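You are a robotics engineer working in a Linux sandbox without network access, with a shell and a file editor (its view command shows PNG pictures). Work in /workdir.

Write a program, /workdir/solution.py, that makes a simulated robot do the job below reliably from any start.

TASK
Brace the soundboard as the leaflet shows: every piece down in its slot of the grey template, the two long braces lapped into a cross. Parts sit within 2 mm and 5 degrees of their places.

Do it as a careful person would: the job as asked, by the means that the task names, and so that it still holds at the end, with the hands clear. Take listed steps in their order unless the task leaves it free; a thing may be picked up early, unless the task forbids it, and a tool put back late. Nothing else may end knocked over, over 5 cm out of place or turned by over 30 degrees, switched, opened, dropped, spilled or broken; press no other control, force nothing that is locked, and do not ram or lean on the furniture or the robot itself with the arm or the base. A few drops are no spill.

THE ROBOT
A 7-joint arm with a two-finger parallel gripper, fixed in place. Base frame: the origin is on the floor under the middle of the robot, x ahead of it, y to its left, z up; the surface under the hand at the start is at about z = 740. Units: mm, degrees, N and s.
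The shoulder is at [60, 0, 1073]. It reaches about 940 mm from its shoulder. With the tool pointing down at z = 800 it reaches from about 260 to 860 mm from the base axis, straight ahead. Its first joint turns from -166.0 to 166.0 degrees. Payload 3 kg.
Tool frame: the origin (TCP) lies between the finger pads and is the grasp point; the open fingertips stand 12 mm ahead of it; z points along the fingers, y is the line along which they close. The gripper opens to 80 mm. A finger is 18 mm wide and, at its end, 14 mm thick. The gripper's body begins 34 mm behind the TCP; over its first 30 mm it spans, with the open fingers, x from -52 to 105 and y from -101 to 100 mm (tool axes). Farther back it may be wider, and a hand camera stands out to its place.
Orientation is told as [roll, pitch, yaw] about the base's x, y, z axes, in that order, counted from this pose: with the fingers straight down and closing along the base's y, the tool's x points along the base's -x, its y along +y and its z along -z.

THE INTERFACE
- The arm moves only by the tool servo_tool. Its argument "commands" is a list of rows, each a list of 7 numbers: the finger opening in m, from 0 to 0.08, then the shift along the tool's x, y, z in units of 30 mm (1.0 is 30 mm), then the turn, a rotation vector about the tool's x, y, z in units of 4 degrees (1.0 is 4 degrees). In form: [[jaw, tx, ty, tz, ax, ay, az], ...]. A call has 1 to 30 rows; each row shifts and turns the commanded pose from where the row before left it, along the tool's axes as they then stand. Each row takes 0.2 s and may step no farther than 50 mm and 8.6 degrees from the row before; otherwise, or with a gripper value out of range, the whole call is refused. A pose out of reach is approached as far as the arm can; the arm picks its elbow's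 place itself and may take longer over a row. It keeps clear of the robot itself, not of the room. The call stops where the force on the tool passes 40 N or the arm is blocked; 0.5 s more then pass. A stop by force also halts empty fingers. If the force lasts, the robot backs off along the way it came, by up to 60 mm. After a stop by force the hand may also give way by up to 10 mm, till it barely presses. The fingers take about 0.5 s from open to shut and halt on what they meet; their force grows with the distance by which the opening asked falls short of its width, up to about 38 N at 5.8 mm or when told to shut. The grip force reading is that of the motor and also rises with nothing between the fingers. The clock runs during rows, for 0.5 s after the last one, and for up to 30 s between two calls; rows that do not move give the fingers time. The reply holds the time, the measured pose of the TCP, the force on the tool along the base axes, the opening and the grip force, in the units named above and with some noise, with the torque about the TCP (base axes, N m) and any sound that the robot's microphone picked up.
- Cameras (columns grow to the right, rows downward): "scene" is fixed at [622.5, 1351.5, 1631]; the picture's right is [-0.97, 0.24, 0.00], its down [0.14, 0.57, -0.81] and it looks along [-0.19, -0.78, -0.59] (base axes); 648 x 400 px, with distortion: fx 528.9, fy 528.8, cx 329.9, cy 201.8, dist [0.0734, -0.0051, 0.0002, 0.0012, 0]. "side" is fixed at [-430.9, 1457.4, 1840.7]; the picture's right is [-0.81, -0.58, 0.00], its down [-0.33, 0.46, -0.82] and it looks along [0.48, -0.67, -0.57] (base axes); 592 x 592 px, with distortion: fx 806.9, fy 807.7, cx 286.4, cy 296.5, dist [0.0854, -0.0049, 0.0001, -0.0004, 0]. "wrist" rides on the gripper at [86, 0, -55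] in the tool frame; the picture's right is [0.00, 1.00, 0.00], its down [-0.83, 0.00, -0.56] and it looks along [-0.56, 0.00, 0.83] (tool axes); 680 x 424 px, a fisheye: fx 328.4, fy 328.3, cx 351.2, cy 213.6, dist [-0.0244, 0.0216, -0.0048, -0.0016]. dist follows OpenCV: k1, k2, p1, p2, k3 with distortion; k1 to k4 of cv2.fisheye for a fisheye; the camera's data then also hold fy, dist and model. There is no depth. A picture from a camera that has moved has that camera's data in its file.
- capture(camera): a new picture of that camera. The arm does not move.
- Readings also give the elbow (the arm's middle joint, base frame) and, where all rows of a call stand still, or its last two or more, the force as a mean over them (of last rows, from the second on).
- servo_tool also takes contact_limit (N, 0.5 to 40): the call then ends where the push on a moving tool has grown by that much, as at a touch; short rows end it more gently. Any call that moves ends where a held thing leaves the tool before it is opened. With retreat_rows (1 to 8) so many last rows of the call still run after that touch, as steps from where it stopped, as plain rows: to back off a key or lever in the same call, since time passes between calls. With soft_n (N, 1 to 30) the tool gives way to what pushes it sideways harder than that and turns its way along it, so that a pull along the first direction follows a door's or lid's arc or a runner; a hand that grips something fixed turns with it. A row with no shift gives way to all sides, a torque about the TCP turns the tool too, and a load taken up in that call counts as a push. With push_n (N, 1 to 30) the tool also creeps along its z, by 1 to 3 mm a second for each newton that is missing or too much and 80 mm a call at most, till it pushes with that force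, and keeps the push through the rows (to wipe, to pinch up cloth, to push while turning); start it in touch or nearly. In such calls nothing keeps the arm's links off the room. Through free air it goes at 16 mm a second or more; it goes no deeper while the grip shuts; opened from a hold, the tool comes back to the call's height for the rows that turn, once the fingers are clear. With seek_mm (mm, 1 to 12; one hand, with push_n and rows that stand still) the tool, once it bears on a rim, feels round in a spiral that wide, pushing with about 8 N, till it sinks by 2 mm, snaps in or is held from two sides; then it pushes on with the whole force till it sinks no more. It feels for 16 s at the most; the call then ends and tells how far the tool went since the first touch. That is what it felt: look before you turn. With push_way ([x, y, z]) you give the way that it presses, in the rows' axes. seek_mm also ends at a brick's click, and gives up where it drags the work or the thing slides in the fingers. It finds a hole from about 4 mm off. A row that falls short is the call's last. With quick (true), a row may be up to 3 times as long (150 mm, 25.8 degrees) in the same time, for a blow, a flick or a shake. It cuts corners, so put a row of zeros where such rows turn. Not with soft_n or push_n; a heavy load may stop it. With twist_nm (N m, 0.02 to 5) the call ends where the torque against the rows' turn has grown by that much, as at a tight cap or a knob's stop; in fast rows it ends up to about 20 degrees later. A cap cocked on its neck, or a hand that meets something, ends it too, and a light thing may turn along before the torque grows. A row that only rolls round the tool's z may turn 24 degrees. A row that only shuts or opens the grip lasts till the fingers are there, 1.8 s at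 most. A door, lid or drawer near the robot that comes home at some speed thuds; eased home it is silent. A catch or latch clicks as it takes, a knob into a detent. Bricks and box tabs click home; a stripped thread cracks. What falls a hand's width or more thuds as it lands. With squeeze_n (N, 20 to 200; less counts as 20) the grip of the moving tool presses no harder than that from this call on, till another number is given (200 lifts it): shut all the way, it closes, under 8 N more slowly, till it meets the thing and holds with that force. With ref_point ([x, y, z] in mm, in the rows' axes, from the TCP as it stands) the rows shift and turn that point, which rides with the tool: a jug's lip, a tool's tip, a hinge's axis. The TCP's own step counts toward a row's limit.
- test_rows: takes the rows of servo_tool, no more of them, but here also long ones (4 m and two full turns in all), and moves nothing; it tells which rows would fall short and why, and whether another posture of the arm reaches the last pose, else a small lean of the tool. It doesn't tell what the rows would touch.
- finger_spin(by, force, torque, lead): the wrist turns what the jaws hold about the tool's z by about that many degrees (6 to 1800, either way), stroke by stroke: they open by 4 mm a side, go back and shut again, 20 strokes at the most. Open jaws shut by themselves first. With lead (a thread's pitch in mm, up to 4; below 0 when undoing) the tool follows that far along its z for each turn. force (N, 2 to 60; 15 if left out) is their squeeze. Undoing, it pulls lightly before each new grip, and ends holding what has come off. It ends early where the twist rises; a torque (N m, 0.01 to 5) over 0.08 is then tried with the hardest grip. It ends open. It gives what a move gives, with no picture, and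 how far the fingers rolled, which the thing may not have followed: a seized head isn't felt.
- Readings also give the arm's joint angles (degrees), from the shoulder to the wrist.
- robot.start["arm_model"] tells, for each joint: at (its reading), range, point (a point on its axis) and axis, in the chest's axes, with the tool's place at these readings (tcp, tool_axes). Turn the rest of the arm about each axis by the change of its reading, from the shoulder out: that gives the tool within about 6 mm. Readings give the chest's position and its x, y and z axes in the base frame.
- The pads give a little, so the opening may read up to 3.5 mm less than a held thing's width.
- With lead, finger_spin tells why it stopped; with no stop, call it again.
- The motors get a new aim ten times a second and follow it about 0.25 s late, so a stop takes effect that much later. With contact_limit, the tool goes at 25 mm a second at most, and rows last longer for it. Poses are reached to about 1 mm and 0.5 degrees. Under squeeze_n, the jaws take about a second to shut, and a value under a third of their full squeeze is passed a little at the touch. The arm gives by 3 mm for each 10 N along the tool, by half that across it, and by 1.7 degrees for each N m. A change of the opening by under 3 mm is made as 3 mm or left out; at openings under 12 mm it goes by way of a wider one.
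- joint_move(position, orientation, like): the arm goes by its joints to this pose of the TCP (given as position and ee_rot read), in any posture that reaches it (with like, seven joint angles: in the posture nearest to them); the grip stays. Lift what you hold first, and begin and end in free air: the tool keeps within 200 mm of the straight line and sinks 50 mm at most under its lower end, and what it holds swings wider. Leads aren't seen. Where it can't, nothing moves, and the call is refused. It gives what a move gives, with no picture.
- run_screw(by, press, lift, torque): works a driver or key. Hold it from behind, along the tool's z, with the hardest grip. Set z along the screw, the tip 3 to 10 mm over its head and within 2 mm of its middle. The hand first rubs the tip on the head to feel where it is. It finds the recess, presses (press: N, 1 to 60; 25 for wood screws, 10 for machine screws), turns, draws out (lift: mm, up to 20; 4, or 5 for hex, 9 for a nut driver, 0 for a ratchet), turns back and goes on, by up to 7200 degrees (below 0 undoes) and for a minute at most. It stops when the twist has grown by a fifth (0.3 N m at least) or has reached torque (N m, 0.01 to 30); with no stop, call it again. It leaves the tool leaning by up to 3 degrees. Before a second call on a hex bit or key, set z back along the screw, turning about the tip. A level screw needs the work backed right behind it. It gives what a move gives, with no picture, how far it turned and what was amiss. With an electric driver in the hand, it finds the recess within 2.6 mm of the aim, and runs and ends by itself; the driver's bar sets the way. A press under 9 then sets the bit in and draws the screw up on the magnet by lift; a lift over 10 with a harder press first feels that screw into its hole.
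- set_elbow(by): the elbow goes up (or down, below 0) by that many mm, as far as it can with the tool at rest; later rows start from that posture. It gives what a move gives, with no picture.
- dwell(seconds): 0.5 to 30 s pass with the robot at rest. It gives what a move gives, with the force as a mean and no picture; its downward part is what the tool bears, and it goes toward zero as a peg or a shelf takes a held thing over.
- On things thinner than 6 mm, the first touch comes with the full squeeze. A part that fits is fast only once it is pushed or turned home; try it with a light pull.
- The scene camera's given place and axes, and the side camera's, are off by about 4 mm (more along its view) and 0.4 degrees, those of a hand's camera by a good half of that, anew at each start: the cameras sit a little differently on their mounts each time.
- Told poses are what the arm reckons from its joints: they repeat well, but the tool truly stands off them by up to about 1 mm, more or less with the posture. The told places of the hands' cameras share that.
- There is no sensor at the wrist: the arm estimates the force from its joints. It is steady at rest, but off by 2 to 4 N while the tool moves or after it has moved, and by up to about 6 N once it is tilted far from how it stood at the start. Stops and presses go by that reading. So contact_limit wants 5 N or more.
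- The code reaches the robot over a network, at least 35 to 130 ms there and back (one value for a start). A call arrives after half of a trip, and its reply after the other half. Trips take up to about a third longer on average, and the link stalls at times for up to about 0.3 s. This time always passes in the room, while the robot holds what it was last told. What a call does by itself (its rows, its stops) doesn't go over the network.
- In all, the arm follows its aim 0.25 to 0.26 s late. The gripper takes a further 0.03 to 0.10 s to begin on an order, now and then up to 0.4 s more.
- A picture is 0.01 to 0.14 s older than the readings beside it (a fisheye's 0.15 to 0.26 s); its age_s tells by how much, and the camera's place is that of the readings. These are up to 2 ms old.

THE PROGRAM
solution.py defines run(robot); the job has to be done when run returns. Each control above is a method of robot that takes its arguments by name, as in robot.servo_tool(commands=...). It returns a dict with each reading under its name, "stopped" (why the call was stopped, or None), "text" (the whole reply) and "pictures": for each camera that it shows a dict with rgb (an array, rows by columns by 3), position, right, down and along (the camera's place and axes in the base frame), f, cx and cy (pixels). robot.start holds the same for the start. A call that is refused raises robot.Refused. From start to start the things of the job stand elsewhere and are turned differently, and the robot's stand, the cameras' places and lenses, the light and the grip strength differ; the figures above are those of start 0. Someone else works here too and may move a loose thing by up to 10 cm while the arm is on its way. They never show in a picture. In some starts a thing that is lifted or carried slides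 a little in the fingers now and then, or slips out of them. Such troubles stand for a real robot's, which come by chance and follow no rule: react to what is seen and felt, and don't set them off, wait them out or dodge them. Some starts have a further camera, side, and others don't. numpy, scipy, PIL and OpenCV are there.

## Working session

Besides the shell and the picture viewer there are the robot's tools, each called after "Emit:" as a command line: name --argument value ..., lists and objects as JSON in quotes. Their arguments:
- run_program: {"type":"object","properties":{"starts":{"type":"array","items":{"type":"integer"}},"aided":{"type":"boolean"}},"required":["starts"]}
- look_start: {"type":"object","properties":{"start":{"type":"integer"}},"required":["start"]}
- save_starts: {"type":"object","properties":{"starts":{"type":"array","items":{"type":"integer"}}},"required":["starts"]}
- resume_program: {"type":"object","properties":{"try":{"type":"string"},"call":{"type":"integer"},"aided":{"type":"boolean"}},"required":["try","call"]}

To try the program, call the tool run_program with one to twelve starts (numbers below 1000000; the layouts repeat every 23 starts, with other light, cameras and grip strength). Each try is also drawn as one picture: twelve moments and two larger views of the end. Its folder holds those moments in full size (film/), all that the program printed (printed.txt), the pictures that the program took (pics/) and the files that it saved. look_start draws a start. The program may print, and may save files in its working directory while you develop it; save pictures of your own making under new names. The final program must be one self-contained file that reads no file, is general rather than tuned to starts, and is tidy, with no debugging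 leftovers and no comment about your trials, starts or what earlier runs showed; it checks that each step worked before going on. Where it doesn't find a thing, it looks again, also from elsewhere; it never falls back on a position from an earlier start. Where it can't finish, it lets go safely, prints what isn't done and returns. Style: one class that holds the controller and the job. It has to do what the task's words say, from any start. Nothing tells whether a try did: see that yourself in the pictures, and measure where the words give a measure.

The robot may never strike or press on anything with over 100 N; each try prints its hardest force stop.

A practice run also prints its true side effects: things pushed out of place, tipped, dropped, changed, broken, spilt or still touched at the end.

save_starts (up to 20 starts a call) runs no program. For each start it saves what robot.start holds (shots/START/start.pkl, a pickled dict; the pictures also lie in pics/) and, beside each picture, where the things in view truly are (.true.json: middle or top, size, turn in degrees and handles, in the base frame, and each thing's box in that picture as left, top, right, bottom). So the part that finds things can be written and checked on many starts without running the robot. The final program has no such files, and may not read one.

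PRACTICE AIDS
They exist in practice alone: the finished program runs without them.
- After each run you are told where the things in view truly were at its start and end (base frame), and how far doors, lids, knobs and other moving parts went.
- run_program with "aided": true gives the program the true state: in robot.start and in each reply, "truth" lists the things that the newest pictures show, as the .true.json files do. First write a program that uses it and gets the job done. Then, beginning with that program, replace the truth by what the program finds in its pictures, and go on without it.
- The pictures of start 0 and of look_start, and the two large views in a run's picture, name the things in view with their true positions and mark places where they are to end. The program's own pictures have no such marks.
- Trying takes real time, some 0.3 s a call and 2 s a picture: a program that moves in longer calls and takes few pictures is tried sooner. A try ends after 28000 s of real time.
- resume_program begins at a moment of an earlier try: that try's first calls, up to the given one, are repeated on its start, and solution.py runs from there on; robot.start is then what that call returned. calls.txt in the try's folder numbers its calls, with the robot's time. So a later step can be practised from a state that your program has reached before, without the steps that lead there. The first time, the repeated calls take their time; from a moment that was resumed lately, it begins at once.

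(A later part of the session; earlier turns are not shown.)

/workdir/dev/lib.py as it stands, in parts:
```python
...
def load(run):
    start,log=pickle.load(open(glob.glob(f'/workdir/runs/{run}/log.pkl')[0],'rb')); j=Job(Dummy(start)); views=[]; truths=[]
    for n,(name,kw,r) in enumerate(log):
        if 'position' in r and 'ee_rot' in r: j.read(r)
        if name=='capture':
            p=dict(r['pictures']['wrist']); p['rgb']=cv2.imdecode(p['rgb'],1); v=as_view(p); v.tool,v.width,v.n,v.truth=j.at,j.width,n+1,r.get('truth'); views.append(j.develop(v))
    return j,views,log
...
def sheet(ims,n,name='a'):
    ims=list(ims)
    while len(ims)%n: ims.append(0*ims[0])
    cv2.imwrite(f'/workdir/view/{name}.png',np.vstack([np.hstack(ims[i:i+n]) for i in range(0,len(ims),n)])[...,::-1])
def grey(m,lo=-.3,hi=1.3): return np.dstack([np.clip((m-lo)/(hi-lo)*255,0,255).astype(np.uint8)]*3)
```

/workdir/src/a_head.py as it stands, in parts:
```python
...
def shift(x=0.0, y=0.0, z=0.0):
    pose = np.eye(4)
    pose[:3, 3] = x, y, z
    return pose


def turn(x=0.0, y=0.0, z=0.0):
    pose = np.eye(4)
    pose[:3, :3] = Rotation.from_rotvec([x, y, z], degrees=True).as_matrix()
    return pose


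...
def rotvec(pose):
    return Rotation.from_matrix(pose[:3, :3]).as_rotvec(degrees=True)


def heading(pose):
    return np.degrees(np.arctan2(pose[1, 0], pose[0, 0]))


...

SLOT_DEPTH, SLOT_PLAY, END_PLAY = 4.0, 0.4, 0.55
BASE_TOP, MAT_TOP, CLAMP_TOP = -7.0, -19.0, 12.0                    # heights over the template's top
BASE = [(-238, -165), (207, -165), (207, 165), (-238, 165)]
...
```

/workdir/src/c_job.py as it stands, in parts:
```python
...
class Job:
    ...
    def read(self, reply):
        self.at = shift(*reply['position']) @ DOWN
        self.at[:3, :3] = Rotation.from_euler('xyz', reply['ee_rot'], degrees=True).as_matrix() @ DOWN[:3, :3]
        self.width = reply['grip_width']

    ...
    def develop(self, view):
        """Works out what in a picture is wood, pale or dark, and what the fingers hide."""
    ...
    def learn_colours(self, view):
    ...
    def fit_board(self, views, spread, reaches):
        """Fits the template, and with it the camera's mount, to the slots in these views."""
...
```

```bash
cd /workdir && cat src/b_fit.py src/c_job.py src/z_dev.py dev/lib.py
```

```text
def cross_section(view, image, points, along, outward, steps):
    """The image across each of a model's edge points, from inside out: the points' pixels, the way out, the values."""
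    pixels = project(view, points)
    tangent = project(view, points + 0.2 * along) - pixels
    tangent /= norm(tangent, axis=1)[:, None] + 1e-9
    normal = tangent[:, ::-1] * [-1, 1]
    normal *= np.sign(((project(view, points + 0.2 * outward) - pixels) * normal).sum(1))[:, None]
    spots = pixels[:, None] + steps[:, None] * normal[:, None]
    return pixels, normal, sum(sample(image, spots + side * tangent[:, None]) for side in (-0.6, 0.6)) / 2


def strongest(response, reach):
    """For rows sampled each half pixel from -reach to reach: the offset and height of the best peak near the middle."""
    steps, rows = np.linspace(-reach, reach, response.shape[1])[1:-1], np.arange(len(response))
    before, middle, after = response[:, :-2], response[:, 1:-1], response[:, 2:]
    peaks = np.where((middle >= before) & (middle > after), middle, 0)
    best = (np.minimum(peaks, 1) * np.exp(-(steps / reach) ** 2 / 2)).argmax(1)
    before, middle, after = before[rows, best], middle[rows, best], after[rows, best]
    return steps[best] + np.clip(0.25 * (before - after) / (before - 2 * middle + after - 1e-9), -0.5, 0.5), peaks[rows, best]


def beside(image, pixels, normal, offset, distances):
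    return sample(image, pixels[:, None] + np.add.outer(offset, distances)[..., None] * normal[:, None]).T


def edges_at(view, pixels, normal, offset, good):
    visible = beside(view.clear, pixels, normal, 0 * offset, [-2, 2]).all(0)
    found = good & visible & beside(view.clear, pixels, normal, offset, [-2, 2]).all(0)
    return SimpleNamespace(view=view, visible=visible, found=found, offset=offset, normal=normal[found],
                           pixels=(pixels + offset[:, None] * normal)[found])


def find_edges(view, image, points, along, outward, reach):
    """Looks across a piece's edges for the place where the image drops from 1 inside to 0 outside."""
    pixels, normal, values = cross_section(view, image, points, along, outward, np.arange(-reach - 2.5, reach + 2.6, 0.5))
    taps = np.arange(-2.5, 2.6, 0.5)
    offset, drop = strongest(sliding_window_view(values, len(taps), axis=1) @ (-taps * np.exp(-taps ** 2 / 2)), reach)
    inside, outside = beside(view.light, pixels, normal, offset, [-1.5, 1.5])
    offset -= 0.6 * np.clip(inside - outside, -1.5, 1.5)        # blur lets the brighter side's colour reach farther
    return edges_at(view, pixels, normal, offset, drop > 0.4)


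def misfit(view, points, edges):
    return ((project(view, points[edges.found]) - edges.pixels) * edges.normal).sum(1)


def settle(errors, guess, spread, tolerance):
    """One robust least-squares step for parameters that are expected within spread of zero."""
    base = errors(guess)
    if len(base) < 4:
        return guess
    slopes = np.array([(errors(guess + 0.01 * unit) - base) / 0.01 for unit in np.eye(len(guess))]).T
    prior = 1 / np.square(spread)
    step = np.zeros(len(guess))
    for _ in range(6):
        weighted = slopes.T / (1 + ((base + slopes @ step) / tolerance) ** 2) ** 2
        step = -np.linalg.solve(weighted @ slopes + np.diag(prior), weighted @ base + prior * guess)
    return guess + step


def contour(piece, pose, view, floor):
    """The piece's edge points that bound it in this view, with their directions and the way out."""
    sight = carry(inv(pose), view.pose[:3, 3]) - piece.points
    first, second = (sight * piece.first).sum(1), (sight * piece.second).sum(1)
    slant = norm(np.cross(sight, piece.along), axis=1) / norm(sight, axis=1)
    keep = (first * second < 0) & (slant > 0.35) & (carry(pose, piece.points)[:, 2] > floor)
    axes = pose[:3, :3].T
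    return piece.points[keep], piece.along[keep] @ axes, (piece.first + piece.second)[keep] @ axes


def trace(piece, pose, views, reach, floor):
    for view in views:
        points, along, outward = contour(piece, pose, view, floor)
        if len(points):
            yield points, find_edges(view, getattr(view, piece.tone), carry(pose, points), along, outward, reach)


def fit_piece(piece, pose, views, spread, reaches=(10, 6, 3, 2), floor=0.0):
    """Moves a piece's pose onto its outlines in the views; spread is the play along and about its level axes."""
    frame = shift(*carry(pose, [0, 0, piece.height / 2])) @ turn(z=heading(pose))
    local = inv(frame) @ pose
    change = np.zeros(6)
    for reach in reaches:
        traced = list(trace(piece, frame @ nudge(change) @ local, views, reach, floor))

        def errors(six):
            moved = frame @ nudge(six) @ local
            return np.concatenate([[]] + [misfit(edges.view, carry(moved, points), edges) for points, edges in traced])

        change = settle(errors, change, spread, 0.5 * reach)
    return frame @ nudge(change) @ local


def agreement(piece, pose, views, floor=0.0):
    """How much of the piece's outline the views bear out, from 0 to 1. Its ends and its notch count extra."""
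    places, hits = [[]], [[]]
    for points, edges in trace(piece, pose, views, 3, floor):
        places.append(points[edges.visible, 0])
        hits.append((edges.found * np.exp(-(edges.offset / 1.5) ** 2))[edges.visible])
    x, hits = np.concatenate(places), np.concatenate(hits)
    if len(hits) < 8:
        return 0.0
    parts = [x < 0.5 - piece.length / 2, x > piece.length / 2 - 0.5, abs(x - 35) < 3.5]
    return 0.55 * hits.mean() + sum(0.15 * hits[part if part.any() else slice(None)].mean() for part in parts)


def slot_edges(steps):
    """Points along the rims of these slots and of the sound hole, their directions and the way out of the slot."""
    rims = [carry(shift(x, y, -SLOT_DEPTH) @ turn(z=yaw), slot_rim(piece)) for piece, x, y, yaw in steps]
    points, along = (np.vstack(part) for part in zip(*[subdivide(rim, 2.0) for rim in rims + [sound_hole()]]))
    keep = np.hypot(points[:, 0], points[:, 1]) > 8
    return points[keep], along[keep], np.cross(along[keep], [0, 0, 1])


def trace_slots(view, board, steps, reach):
    """Finds the slots' rims as the passage from the floor, over the dark wall where that shows, to the template."""
    points, along, outward = slot_edges(steps)
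    world, axes = carry(board, points), board[:3, :3].T
    taps = np.arange(-3, 3.1, 0.5)
    pixels, normal, values = cross_section(view, view.rgb, world, along @ axes, outward @ axes,
                                           np.arange(-reach - 3, reach + 3.1, 0.5))
    wall = np.maximum(((pixels - project(view, world - [0, 0, SLOT_DEPTH])) * normal).sum(1), 0)
    floor = ndtr(-(taps + wall[:, None]) / 1.05)
    top = ndtr(taps / 1.05) + 0.3 * (ndtr(-taps / 1.05) - floor)
    basis = np.linalg.qr(np.dstack([top, floor + 1e-6]))[0]
    windows = sliding_window_view(values.astype(float), len(taps), axis=1)
    left = (windows ** 2).sum((2, 3)) - ((windows @ basis[:, None]) ** 2).sum((2, 3))
    contrast = windows.var(3).sum(2) * len(taps)
    grey_outside = beside(view.wood, pixels, normal, np.zeros(len(points)), np.arange(-reach, reach + 0.1, 0.5) + 3).T < 0.35
    offset, match = strongest((1 - (left + 100) / (contrast + 1)) * grey_outside, reach)
    return points, edges_at(view, pixels, normal, offset, match > 0.8)


# ---------------------------------------------------------------- the job

class Trouble(Exception):
    """A step went wrong in a way that calls for a fresh look and another try."""


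class Job:
    TABLE = 740.0

    def __init__(self, robot):
        self.robot = robot
        self.jaw = 80.0
        self.mount = np.eye(4)          # how the hand camera truly sits, against how it is told to
        self.board = self.leaflet = self.colours = None
        self.read(robot.start)
        self.resync()

    # ------------------------------------------------------------ moving

    def read(self, reply):
        self.at = shift(*reply['position']) @ DOWN
        self.at[:3, :3] = Rotation.from_euler('xyz', reply['ee_rot'], degrees=True).as_matrix() @ DOWN[:3, :3]
        self.width = reply['grip_width']

    def resync(self):
        self.aim = self.at.copy()
        self.certainty = np.zeros((6, 6))
        self.learn()

    def learn(self):
        """Rows add up on a commanded pose that is never told; readings in free air refine our copy of it."""
        effect = np.eye(6)
        effect[:3, 3:] = np.radians(np.cross(np.eye(3), self.aim[:3, 3])).T
        error = np.r_[self.at[:3, 3] - self.aim[:3, 3], rotvec(self.at @ inv(self.aim))]
        weighted = effect.T / np.square([0.3, 0.3, 0.3, 0.2, 0.2, 0.2])
        self.certainty = self.certainty + weighted @ effect
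        self.aim = nudge(np.linalg.solve(self.certainty, weighted @ error)) @ self.aim

    def rows(self, poses):
        steps = [inv(a) @ b for a, b in zip([self.aim] + poses, poses)]
        return [[self.jaw / 1000, *(s[:3, 3] / 30).tolist(), *(rotvec(s) / 4).tolist()] for s in steps]

    def move(self, poses, free=True, **options):
        for first in range(0, len(poses), 30):
            part = poses[first:first + 30]
            reply = self.robot.servo_tool(commands=self.rows(part), **options)
            self.read(reply)
            if reply['stopped']:
                self.resync()
                raise Trouble(reply['stopped'])
            self.aim = part[-1]
        if free:
            self.learn()

    def travel(self, goal):
        self.move(arc(self.aim, goal, 40) + [goal])

    # ------------------------------------------------------------ looking

    def look(self):
        view = as_view(self.robot.capture(camera='wrist')['pictures']['wrist'])
        view.tool, view.width = self.at, self.width
        return self.develop(view)

    def develop(self, view):
        """Works out what in a picture is wood, pale or dark, and what the fingers hide."""
        view.pose = view.told @ self.mount
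        rows, columns = np.indices(view.light.shape)
        gap = view.width / 2 - 0.3
        (_, top), (left, _), (right, _) = project(view, carry(view.tool, [(10, 0, 13), (-9, -gap, 12), (-9, gap, 12)]))
        between = (columns > left) & (columns < right)
        in_lens = np.hypot(columns - view.lens['cx'], rows - view.lens['cy']) < 325
        view.clear = (((rows < top - 8) | between) & in_lens).astype(np.uint8)
        if self.colours is not None:
            mat, grey, spruce, oak = self.colours
            colour = np.dstack([view.red, view.blue, view.light])
            woody = np.array([grey[1] - mat[1], mat[0] - grey[0], 0])
            glare = np.clip((np.exp(view.light) - 200) / 70, 0, 1)
            view.wood = ((colour - grey) @ woody / ((spruce - grey) @ woody) + glare).astype(np.float32)
            view.dark = np.clip((colour - grey) @ [4.5, 2.7, 0], -0.4, 1.5).astype(np.float32)
            oaken = cv2.GaussianBlur((colour - spruce) @ [1, 0, 0.04] / ((oak - spruce) @ [1, 0, 0.04]), (0, 0), 1.0)
            on_oak = np.zeros_like(view.wood)
            for polygon, value in [(flat(BASE, BASE_TOP), 1), (template_outline(5), 0), (sound_hole(), 1)]:
                paint(on_oak, project(view, carry(self.board, subdivide(polygon, 10)[0])), value)
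            view.pale = (view.wood * (1 - on_oak * np.clip(oaken, 0, 1))).astype(np.float32)
        return view

    def learn_colours(self, view):
        plate = carry(shift(*STEPS[0][1:3], -SLOT_DEPTH) @ turn(z=STEPS[0][3]), ground((-35, -6), (35, 7), 0, 2))
        patches = [subdivide(flat(BASE, MAT_TOP) * [1.1, 1.13, 1], 3)[0], subdivide(template_outline(-10), 3)[0],
                   plate.reshape(-1, 3), subdivide(flat(BASE, BASE_TOP) * [0.97, 0.96, 1], 3)[0]]
        colour = np.dstack([view.red, view.blue, view.light])
        self.colours = []
        for patch in patches:
            pixels = project(view, carry(self.board, patch))[None]
            self.colours.append(np.median(sample(colour, pixels)[sample(view.clear, pixels) > 0], axis=0))

    def fit_board(self, views, spread, reaches):
        """Fits the template, and with it the camera's mount, to the slots in these views."""
        board, change = self.board, np.zeros(10)
        mount = self.mount
        for reach in reaches:
            traced = [trace_slots(view, self.board, STEPS, reach) for view in views]

            def errors(x):
                self.board, self.mount = board @ shift(*x[:3]) @ turn(z=x[3]), mount @ nudge(x[4:])
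                for view in views:
                    view.pose = view.told @ self.mount
                return np.concatenate([misfit(edges.view, carry(self.board, points), edges) for points, edges in traced])

            change = settle(errors, change, spread, 0.4 * reach)
            left = errors(change)
        return (abs(left) < 1).sum() / max(sum(edges.visible.sum() for _, edges in traced), 1)

    def find_board(self):
        """Spots the board in the pictures at hand, or else looks round for it, and then looks at it from above."""
        pictures = self.robot.start['pictures']
        views = [as_view(pictures[name]) for name in ('scene', 'side') if name in pictures] + [self.look()]
        z = self.TABLE - MAT_TOP
        for bearing in (0, 50, 100, -50, -100):
            likeness, board = max((spot_board(view, (-600, -1000), (1000, 1000), z, 8, range(0, 360, 8)) for view in views),
                                  key=lambda match: match[0])
            if likeness > 0.4:
                towards, radius = polar(board @ DOWN)[:2]
                self.travel(unpolar(towards, radius - 45, z + 250))
                view, middle = self.look(), board[:2, 3]
                yaws = [heading(board) + half + d for half in (0, 180) for d in range(-8, 9, 2)]
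                likeness, self.board = spot_board(view, middle - 330, middle + 330, z, 2.5, yaws)
                if likeness > 0.55:
                    self.learn_colours(view)
                    if self.fit_board([self.develop(view)], [9, 9, 9, 3] + [1e-3] * 6, (5, 4, 3, 2)) > 0.5:
                        return view
            self.travel(unpolar(bearing, 380, self.TABLE + 320))
            views = [self.look()]
        raise Trouble('the template was not found')

    def survey(self, offset=0.0):
        middle = polar(self.board @ DOWN)[0] + offset
        stations = [(b, 316) for b in (-54, -18, 18, 54)] + [(b, 600) for b in (56, 28, 0, -28, -56)]
        views = []
        for bearing, radius in stations:
            self.travel(unpolar(middle + bearing, radius, self.TABLE + 320))
            views.append(self.look())
        return views


import pickle, time
class Recorder:
    def __init__(s, robot):
        s.robot, s.start, s.Refused, s.log = robot, robot.start, robot.Refused, []
    def __getattr__(s, name):
        def call(**kw):
            r = getattr(s.robot, name)(**kw)
            q = {k: v for k, v in r.items() if k != 'text' or name == 'test_rows'}
            if q.get('pictures'):
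                q['pictures'] = {n: dict(p, rgb=cv2.imencode('.png', p['rgb'])[1]) for n, p in q['pictures'].items()}
            s.log.append((name, kw, q)); return r
        return call
    def save(s): pickle.dump((s.start, s.log), open('log.pkl', 'wb'))
import sys,pickle,time,glob,json
exec(''.join(open(f).read() for f in sorted(glob.glob('/workdir/src/[a-y]_*.py'))))
np.set_printoptions(suppress=True, linewidth=200, precision=2)
class Dummy:
    def __init__(s,start): s.start=start
def load(run):
    start,log=pickle.load(open(glob.glob(f'/workdir/runs/{run}/log.pkl')[0],'rb')); j=Job(Dummy(start)); views=[]; truths=[]
    for n,(name,kw,r) in enumerate(log):
        if 'position' in r and 'ee_rot' in r: j.read(r)
        if name=='capture':
            p=dict(r['pictures']['wrist']); p['rgb']=cv2.imdecode(p['rgb'],1); v=as_view(p); v.tool,v.width,v.n,v.truth=j.at,j.width,n+1,r.get('truth'); views.append(j.develop(v))
    return j,views,log
def dots(im,px,col,k=1):
    for p in px:
        x,y=int(round((p[0]+.5)*k-.5)),int(round((p[1]+.5)*k-.5))
        if 0<=x<im.shape[1] and 0<=y<im.shape[0]: im[y,x]=col
def sheet(ims,n,name='a'):
    ims=list(ims)
    while len(ims)%n: ims.append(0*ims[0])
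    cv2.imwrite(f'/workdir/view/{name}.png',np.vstack([np.hstack(ims[i:i+n]) for i in range(0,len(ims),n)])[...,::-1])
def grey(m,lo=-.3,hi=1.3): return np.dstack([np.clip((m-lo)/(hi-lo)*255,0,255).astype(np.uint8)]*3)
```

```bash
cd /workdir && cat dev/exp3.py dev/t5.py dev/t6.py dev/truth.py dev/show.py; ls runs/009_start2 runs/009_start2/pics | head -60; cat start0/pics/000_wrist.true.json 2>/dev/null | head -5; ls shots | head -50
```

```text
def run(robot):
    np.set_printoptions(suppress=True, linewidth=200, precision=2)
    rec=Recorder(robot); j=Job(rec); out=[]
    try:
        out.append(j.find_board()); print(j.board[:3,3],heading(j.board),j.colours)
        out+=j.survey()
        j.travel(at_height(j.board@turn(z=90)@DOWN,1000))
        for x,y,yaw in ((-40,0,0),(-70,0,90),(-10,0,180),(10,10,270)):
            P=j.board@shift(x,y,95)@turn(z=yaw)@DOWN
            if not in_reach(P): print('no',yaw); continue
            j.travel(P); out.append(j.look())
        print(j.fit_board(out[-4:],[9,9,9,3,2,2,2,.4,.4,.4],(8,5,3,2,2)),j.board[:3,3],heading(j.board),j.mount[:3,3],rotvec(j.mount))
        j.jaw=0; P=j.board@shift(-30,0,12)@turn(z=90)@DOWN; j.travel(shift(z=40)@P); j.move(line(j.aim,shift(z=4)@P,8))
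        for z in (2,0,-2,-3):
            j.move(line(j.aim,shift(z=z)@P,.5),free=False); print(z,j.at[2,3]-12,rec.log[-1][2]['force'])
        j.move(line(j.aim,shift(z=40)@P,8))
    finally:
        rec.save(); pickle.dump([(v.tool,v.width,v.lens) for v in out],open('views.pkl','wb'))
exec(open('dev/lib.py').read())
for run,b in (('009_start2',(452.5,257,759.5,-45)),('009_start0',(405,214,759.5,-90)),('009_start14',(523,262,759.5,-45)),('009_start8',(505,8,759.5,-90)),('009_start5',(593.5,262,759.5,-45)),('009_start19',(488,295,759.5,-45))):
    j,V,log=load(run); j.board=shift(*b[:3])@turn(z=b[3]); j.learn_colours(V[1]); V=[j.develop(v) for v in V[1:]]; t=time.time()
    print(run,j.fit_board(V[:1],[9,9,9,3]+[1e-3]*6,(5,4,3,2)),j.board[:3,3])
    U=V[:1]+V[10:]; q=j.fit_board(U,[9,9,9,3,3,3,3,.5,.5,.5],(12,10,8,6,4,3,2,2)); print('  ',round(q,2),j.board[:3,3],heading(j.board).round(2),j.mount[:3,3],rotvec(j.mount),time.time()-t)
    for SLOT_DEPTH in (4,4.5,5,5.5,6):
        tr=[trace_slots(v,j.board,STEPS,2) for v in U]; r=np.concatenate([misfit(e.view,carry(j.board,p),e) for p,e in tr])
        print('     ',SLOT_DEPTH,len(r),np.median(r).round(2),np.median(abs(r)).round(3),end='')
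    print(); SLOT_DEPTH=4.
exec(open('dev/lib.py').read())
for run,b in (('009_start2',(452.8,261.8,765,-45)),('009_start8',(505,15.3,762,-90)),('009_start5',(593.5,261.7,760,-45))):
    j,V,log=load(run); j.board=shift(*b[:3])@turn(z=b[3]); j.learn_colours(V[1]); V=[j.develop(v) for v in V[1:]]
    for v in V[10:]:
      x=np.zeros(6)
      for reach in (14,10,8,6,5,4,3,2,2):
        p,e=trace_slots(v,j.board@nudge(x),STEPS,reach)
        err=lambda x:misfit(v,carry(j.board@nudge(x),p),e)
        x=settle(err,x,[9,9,9,3,3,3],.4*reach)
      r=err(x); B=j.board@nudge(x)
      P,A,O=slot_edges(STEPS[:1]+STEPS[-3:]); k=np.hypot(P[:,0]-70,P[:,1])>42; P,A,O=P[k],A[k],O[k]; W=carry(B,P); st=np.arange(-16,4,.1)
      px,n,val=cross_section(v,cv2.GaussianBlur(v.rgb[...,0],(0,0),.3),W,A@B[:3,:3].T,O@B[:3,:3].T,st)
      per=((px-project(v,W-[0,0,4]))*n).sum(1)/4; ok=(per>1.1)&beside(v.clear,px,n,0*per,[0]).all(0)
      g=-np.gradient(cv2.blur(val,(9,1)),axis=1); g[:,st>-2]=0; d=-st[g.argmax(1)]/per
      print(run,x,np.median(abs(r)).round(3),'depth',ok.sum(),np.percentile(d[ok],[25,50,75]) if ok.any() else '')
import json,glob
def truth(i):
    th={}
    for f in glob.glob(f'/workdir/shots/{i}/pics/*.true.json'):
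        for t in json.load(open(f))['things']:
            th[(t['name'],tuple(t['centre']))]=t
    return [th[k] for k in sorted(th)]
import sys; from base import *
o=pickle.load(open(sys.argv[1],'rb')); idx=[int(i) for i in sys.argv[2].split(',')]; n=int(sys.argv[3]) if len(sys.argv)>3 else 3
x0,x1=(int(sys.argv[4]),int(sys.argv[5])) if len(sys.argv)>4 else (0,680)
ims=[]
for i in idx:
    im=o[i][2]['rgb'][:,x0:x1].copy(); cv2.putText(im,f'{i} {o[i][0][-26:]}',(4,14),0,.45,(255,255,0),1); ims.append(im)
while len(ims)%n: ims.append(0*ims[0])
cv2.imwrite('view/a.png',np.vstack([np.hstack(ims[i:i+n]) for i in range(0,len(ims),n)])[...,::-1])
runs/009_start2:
calls.txt
film
film.png
log.pkl
pics
printed.txt
solution.py
views.pkl

runs/009_start2/pics:
000_scene.json
000_scene.png
000_side.json
000_side.png
000_wrist.json
000_wrist.png
001_wrist.json
001_wrist.png
003_wrist.json
003_wrist.png
006_wrist.json
006_wrist.png
008_wrist.json
008_wrist.png
010_wrist.json
010_wrist.png
013_wrist.json
013_wrist.png
015_wrist.json
015_wrist.png
018_wrist.json
018_wrist.png
020_wrist.json
020_wrist.png
022_wrist.json
022_wrist.png
025_wrist.json
025_wrist.png
029_wrist.json
029_wrist.png
031_wrist.json
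031_wrist.png
034_wrist.json
034_wrist.png
036_wrist.json
036_wrist.png
0
1
10
11
12
13
14
15
16
17
18
19
2
20
21
22
23
24
25
26
27
28
29
3
30
31
32
33
34
35
36
37
38
39
4
5
6
7
8
9
```

View /workdir/start0/pics/000_scene.png

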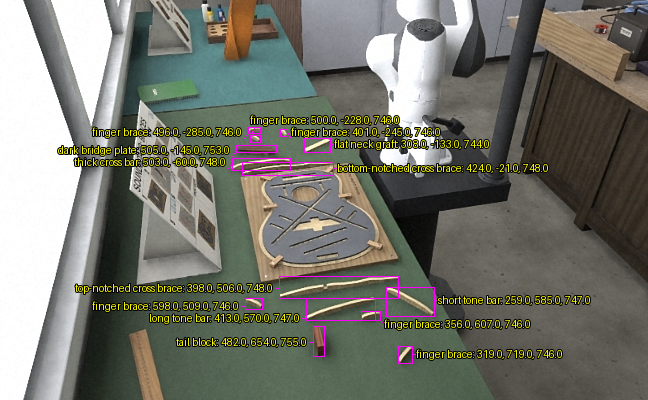

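```bash
cd /workdir && cat > dev/t7.py <<'EOF'
exec(open('dev/lib.py').read())
j,V,log=load('009_start2')
sheet([cv2.resize(v.lens['rgb'],None,fx=.75,fy=.75,interpolation=cv2.INTER_AREA) for v in V[1:13]],3)
for t in V[3].truth: print(t)
print(log[-1][2].keys())
EOF
python3 dev/t7.py | cut -c1-260
```

```text
{'name': 'top-notched cross brace', 'centre': [247.0, 463.0, 748.0], 'size': [280.0, 7.0, 16.0], 'yaw': 48.0, 'tilt': 0, 'foot_top_z': [740.0, 756.0]}
{'name': 'bottom-notched cross brace', 'centre': [718.0, 269.0, 748.0], 'size': [280.0, 7.0, 16.0], 'yaw': -53.0, 'tilt': 0, 'foot_top_z': [740.0, 756.0]}
{'name': 'thick cross bar', 'centre': [788.0, -102.0, 748.0], 'size': [180.0, 11.0, 17.0], 'yaw': 20.0, 'tilt': 0, 'foot_top_z': [740.0, 757.0]}
{'name': 'long tone bar', 'centre': [276.0, 662.0, 747.0], 'size': [160.0, 7.0, 14.0], 'yaw': -155.0, 'tilt': 0, 'foot_top_z': [740.0, 754.0]}
{'name': 'short tone bar', 'centre': [21.0, 505.0, 747.0], 'size': [120.0, 7.0, 14.0], 'yaw': -98.0, 'tilt': 0, 'foot_top_z': [740.0, 754.0]}
{'name': 'finger brace', 'centre': [142.0, 567.0, 746.0], 'size': [42.0, 7.0, 12.0], 'yaw': 24.0, 'tilt': 0, 'foot_top_z': [740.0, 752.0]}
{'name': 'finger brace', 'centre': [216.0, 509.0, 746.0], 'size': [42.0, 7.0, 12.0], 'yaw': 50.0, 'tilt': 0, 'foot_top_z': [740.0, 752.0]}
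{'name': 'finger brace', 'centre': [159.0, 330.0, 746.0], 'size': [42.0, 7.0, 12.0], 'yaw': -129.0, 'tilt': 0, 'foot_top_z': [740.0, 752.0]}
{'name': 'finger brace', 'centre': [616.0, 46.0, 746.0], 'size': [42.0, 7.0, 12.0], 'yaw': -108.0, 'tilt': 0, 'foot_top_z': [740.0, 752.0]}
{'name': 'finger brace', 'centre': [519.0, -66.0, 746.0], 'size': [42.0, 7.0, 12.0], 'yaw': 150.0, 'tilt': 0, 'foot_top_z': [740.0, 752.0]}
{'name': 'finger brace', 'centre': [757.0, 98.0, 746.0], 'size': [42.0, 7.0, 12.0], 'yaw': 100.0, 'tilt': 0, 'foot_top_z': [740.0, 752.0]}
{'name': 'flat neck graft', 'centre': [665.0, 124.0, 744.0], 'size': [100.0, 18.0, 8.0], 'yaw': 53.0, 'tilt': 0, 'foot_top_z': [740.0, 748.0]}
{'name': 'tail block', 'centre': [202.0, 704.0, 755.0], 'size': [52.0, 14.0, 30.0], 'yaw': -139.0, 'tilt': 0, 'foot_top_z': [740.0, 770.0]}
{'name': 'dark bridge plate', 'centre': [757.0, 7.0, 753.0], 'size': [30.0, 128.0, 4.0], 'yaw': -38.0, 'tilt': 0, 'foot_top_z': [751.0, 755.0]}
dict_keys(['stopped', 'clock', 'position', 'ee_rot', 'force', 'ft_torque', 'grip_width', 'gripper_force', 'joint angles', 'elbow', "joints allow a turn about the tool's z of", 'chest position', 'chest axes', 'truth', 'pictures'])
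```

View /workdir/view/a.png

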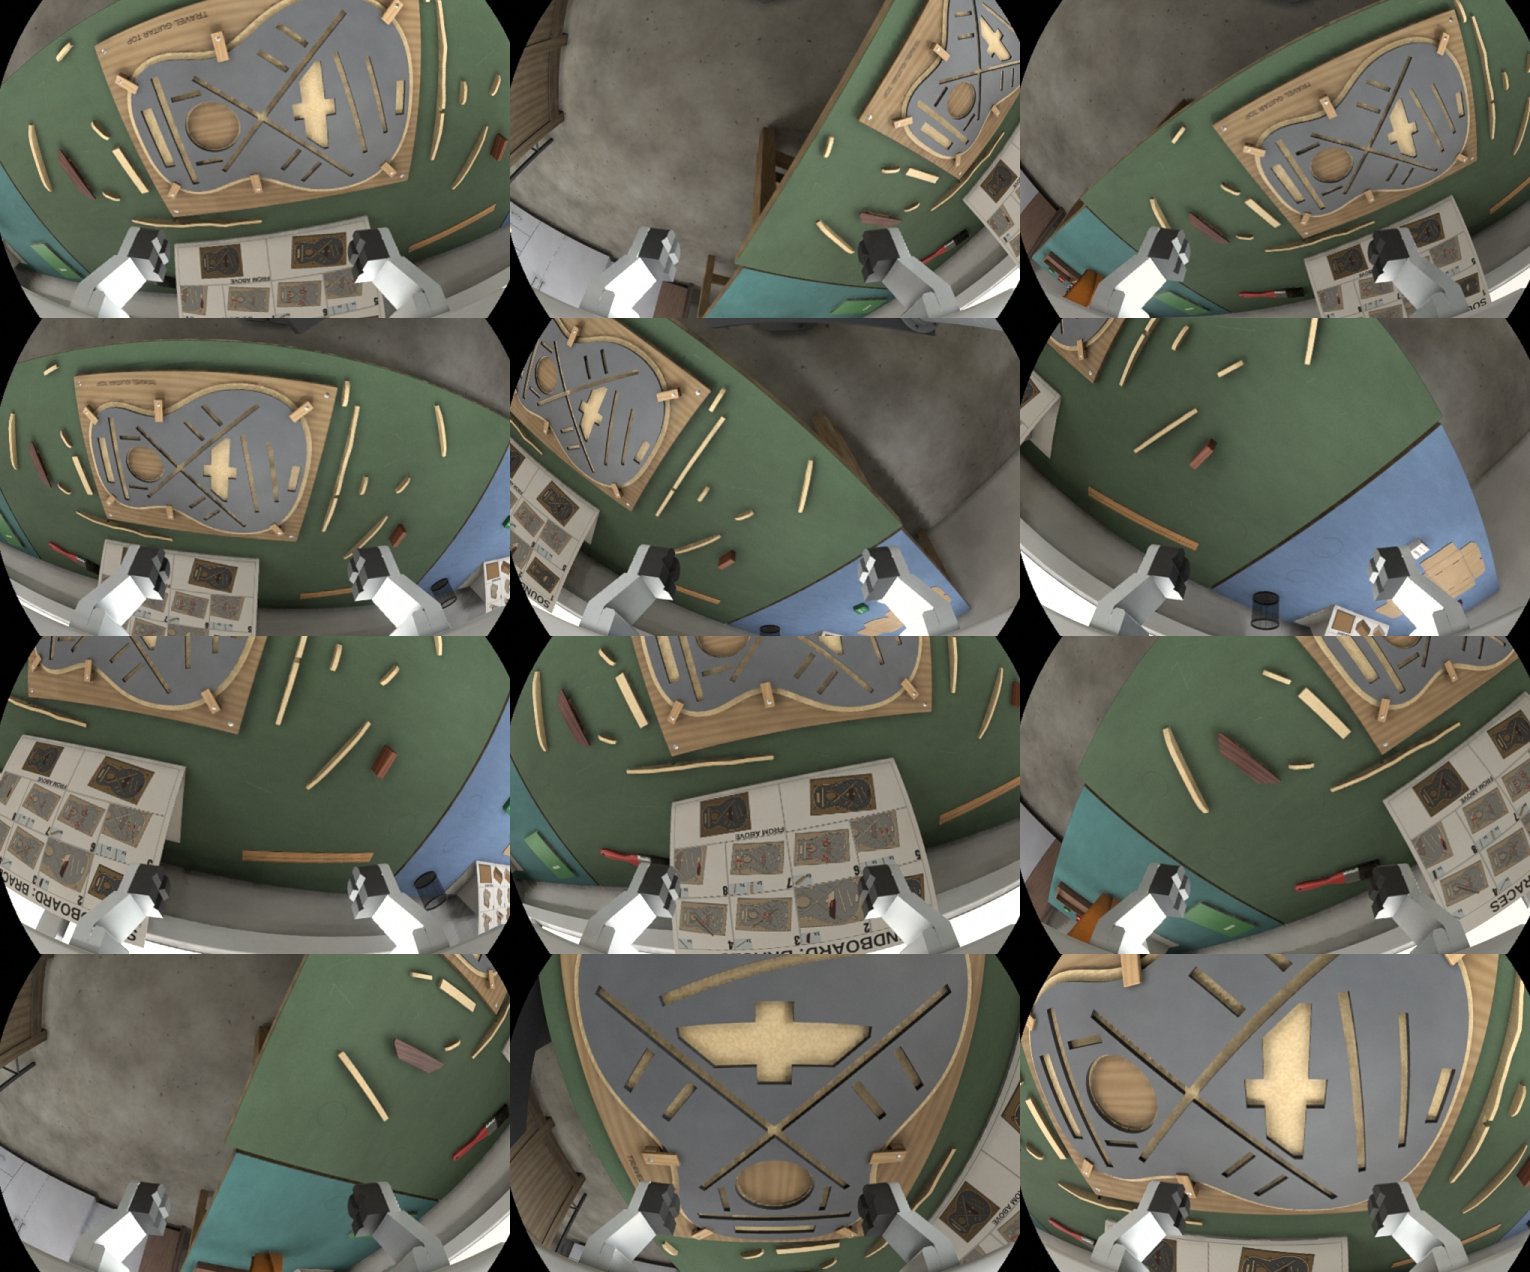

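```bash
cd /workdir && python3 - <<'EOF'
import json,glob,pickle
d=json.load(open(sorted(glob.glob('shots/4/pics/*scene*.true.json'))[0])); print(d.keys())
for t in d['things']:
    if 'brace' not in t['name']: print(t)
o=pickle.load(open('runs/007_start4/views.pkl','rb'))
print([x[0] for x in o][-8:])
for t in o[-1][3]: print(t['name'],t['centre'],t['foot_top_z'],t['tilt'])
EOF
pip list 2>/dev/null | head -20; cat runs/009_start2/printed.txt | head -20
```

```text
dict_keys(['time_s', 'things'])
{'name': 'thick cross bar', 'centre': [711.0, -219.0, 748.0], 'size': [180.0, 11.0, 17.0], 'yaw': -96.0, 'tilt': 0, 'foot_top_z': [740.0, 757.0], 'box': [377, 162, 434, 196]}
{'name': 'long tone bar', 'centre': [431.0, 372.0, 747.0], 'size': [160.0, 7.0, 14.0], 'yaw': 169.0, 'tilt': 0, 'foot_top_z': [740.0, 754.0], 'box': [152, 140, 202, 171]}
{'name': 'short tone bar', 'centre': [703.0, 386.0, 747.0], 'size': [120.0, 7.0, 14.0], 'yaw': 161.0, 'tilt': 0, 'foot_top_z': [740.0, 754.0], 'box': [218, 95, 248, 111]}
{'name': 'flat neck graft', 'centre': [427.0, -407.0, 744.0], 'size': [100.0, 18.0, 8.0], 'yaw': -5.0, 'tilt': 0, 'foot_top_z': [740.0, 748.0], 'box': [406, 272, 435, 309]}
{'name': 'tail block', 'centre': [746.0, 237.0, 755.0], 'size': [52.0, 14.0, 30.0], 'yaw': -152.0, 'tilt': 0, 'foot_top_z': [740.0, 770.0], 'box': [277, 100, 284, 119]}
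{'name': 'dark bridge plate', 'centre': [596.0, -413.0, 753.0], 'size': [30.0, 128.0, 4.0], 'yaw': -117.0, 'tilt': 0, 'foot_top_z': [751.0, 755.0], 'box': [429, 223, 472, 250]}
{'name': 'bracing leaflet', 'centre': [867.0, -51.0, 873.0], 'size': [420.0, 193.0, 265.0], 'yaw': -98.0, 'tilt': 0, 'foot_top_z': [740.0, 1005.0], 'box': [308, 10, 471, 176]}
['tail block over', 'tail block open', 'tail block shut', 'tail block lift', 'tail block hover', 'tail block near', 'tail block in', 'tail block after']
top-notched cross brace [481.0, -60.0, 763.0] [755.0, 771.0] 0
bottom-notched cross brace [531.0, -60.0, 770.0] [760.0, 780.0] 1
thick cross bar [711.0, -219.0, 748.0] [740.0, 757.0] 0
long tone bar [510.0, 40.0, 762.0] [755.0, 769.0] 0
short tone bar [500.0, 78.0, 762.0] [755.0, 769.0] 0
finger brace [550.0, 266.0, 746.0] [740.0, 752.0] 0
finger brace [578.0, -55.0, 763.0] [755.0, 772.0] 7
finger brace [403.0, -28.0, 761.0] [755.0, 767.0] 0
finger brace [432.0, -57.0, 761.0] [755.0, 767.0] 0
finger brace [558.0, -177.0, 761.0] [755.0, 767.0] 0
finger brace [452.0, -178.0, 761.0] [755.0, 767.0] 0
flat neck graft [505.0, -242.0, 759.0] [755.0, 763.0] 0
tail block [505.0, 115.0, 770.0] [755.0, 785.0] 0
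dark bridge plate [602.0, -378.0, 742.0] [740.0, 744.0] 0
bracing leaflet [867.0, -51.0, 873.0] [740.0, 1005.0] 0
[452.21 256.61 767.14] -45.198520037265695 [array([ 0.07, -0.26,  4.64], dtype=float32), array([-0.  ,  0.  ,  4.78], dtype=float32), array([ 0.12, -0.26,  5.36], dtype=float32), array([ 0.19, -0.29,  4.88], dtype=float32)]
0.5017915309446254 [453.23 261.82 765.23] -44.42455419943986 [1.5  1.52 1.86] [-0.25  0.29 -0.76]
2 766.7 [1.7, -0.3, 1.1]
0 764.5 [0.9, -1.3, 1.2]
-2 762.5 [0.4, -1.2, 1.5]
-3 761.7 [0.0, -0.5, 1.7]
```

```bash
cd /workdir && sed -i 's/SLOT_DEPTH, SLOT_PLAY, END_PLAY = 4.0, 0.4, 0.55/SLOT_DEPTH, SLOT_PLAY, END_PLAY = 5.0, 0.4, 0.55/; s/BASE_TOP, MAT_TOP, CLAMP_TOP = -7.0, -19.0, 12.0 /BASE_TOP, MAT_TOP, CLAMP_TOP = -8.0, -20.0, 11.0 /' src/a_head.py && cat >> dev/lib.py <<'EOF'
RUNS={'009_start2':(452.9,261.7,-45),'009_start0':(405,214,-90),'009_start14':(523,261.7,-45),'009_start8':(505,15.3,-90),'009_start5':(593.5,261.7,-45),'009_start19':(487.7,297,-45)}
def calibrated(run):
    import os
    j,V,log=load(run); f=f'/workdir/dev/cal_{run}.pkl'
    if os.path.exists(f): j.board,j.mount=pickle.load(open(f,'rb'))
    else:
        b=RUNS[run]; j.board=shift(b[0],b[1],760)@turn(z=b[2]); j.learn_colours(V[1]); V=[j.develop(v) for v in V]
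        j.fit_board(V[1:2],[9,9,9,3]+[1e-3]*6,(5,4,3,2)); U=V[1:2]+V[11:]
        q=j.fit_board(U,[9,9,9,3,3,3,3,.5,.5,.5],(12,10,8,6,4,3,2,2)); dz=760-j.board[2,3]
        j.board=shift(z=dz)@j.board; j.mount=inv(U[0].told)@shift(z=dz)@U[0].told@j.mount
        print(run,q,dz,j.board[:3,3],heading(j.board),j.mount[:3,3],rotvec(j.mount))
        pickle.dump((j.board,j.mount),open(f,'wb'))
    j.develop(V[1]); j.learn_colours(V[1]); V=[j.develop(v) for v in V]
    T={(t['name'],tuple(t['centre'])):t for v in V for t in (v.truth or [])}
    return j,V,[T[k] for k in sorted(T)]
EOF
cat > dev/t8.py <<'EOF'
exec(open('dev/lib.py').read())
ims=[]
for run in RUNS:
    j,V,T=calibrated(run); print(np.array(j.colours).round(2).tolist())
    v=V[1]; ims+=[v.lens['rgb'],grey(v.pale),grey(v.dark)]
sheet([cv2.resize(i,None,fx=.75,fy=.75,interpolation=cv2.INTER_AREA) for i in ims[:12]],3)
EOF
python3 dev/t8.py | cut -c1-260
```

```text
009_start2 0.8466987098406273 -4.905996196391698 [452.9  261.69 760.  ] -44.792209861854005 [ 1.35 -0.24  5.2 ] [-0.02  0.42 -0.23]
[[-0.15000000596046448, -0.25, 4.46999979019165], [-0.0, 0.0, 4.78000020980835], [0.11999999731779099, -0.25999999046325684, 5.360000133514404], [0.1899999976158142, -0.2800000011920929, 4.860000133514404]]
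009_start0 0.7739445494643983 -0.9252997097429443 [404.62 213.99 760.  ] -90.80755574453967 [ 4.13 -0.65 -3.81] [-0.3  -0.69  0.38]
[[-0.17000000178813934, -0.18000000715255737, 4.840000152587891], [-0.019999999552965164, 0.05999999865889549, 5.050000190734863], [0.029999999329447746, -0.14000000059604645, 5.510000228881836], [0.15000000596046448, -0.20000000298023224, 5.150000095367432]]
009_start14 0.8155804865750662 0.9356788331053849 [522.93 261.63 760.  ] -44.68877364495362 [-2.01 -0.86  2.79] [-0.01  0.28 -0.34]
[[-0.14000000059604645, -0.2199999988079071, 4.679999828338623], [0.0, 0.009999999776482582, 4.909999847412109], [0.07999999821186066, -0.23000000417232513, 5.429999828338623], [0.17000000178813934, -0.27000001072883606, 5.019999980926514]]
009_start8 0.8763557483731019 -1.8996820140085902 [505.02  15.25 760.  ] -89.57065842517657 [ 2.98 -0.43  1.76] [ 0.01  0.79 -0.27]
[[-0.20999999344348907, -0.1599999964237213, 4.320000171661377], [-0.05999999865889549, 0.09000000357627869, 4.5], [0.07000000029802322, -0.20000000298023224, 5.079999923706055], [0.14000000059604645, -0.20999999344348907, 4.659999847412109]]
009_start5 0.7137621635283711 -3.4615750845306366 [593.45 261.62 760.  ] -45.19418930972318 [ 0.83  0.68 -0.58] [-0.19 -0.17  0.46]
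[[-0.15000000596046448, -0.25, 4.690000057220459], [-0.009999999776482582, -0.009999999776482582, 4.889999866485596], [0.10999999940395355, -0.2800000011920929, 5.420000076293945], [0.17000000178813934, -0.30000001192092896, 5.019999980926514]]
009_start19 0.7020980788675429 -2.91241650194263 [487.64 297.   760.  ] -44.931158160419784 [1.04 1.77 3.26] [0.05 0.16 0.  ]
[[-0.10999999940395355, -0.23999999463558197, 4.46999979019165], [0.03999999910593033, 0.0, 4.679999828338623], [0.15000000596046448, -0.27000001072883606, 5.21999979019165], [0.20999999344348907, -0.2800000011920929, 4.820000171661377]]
```

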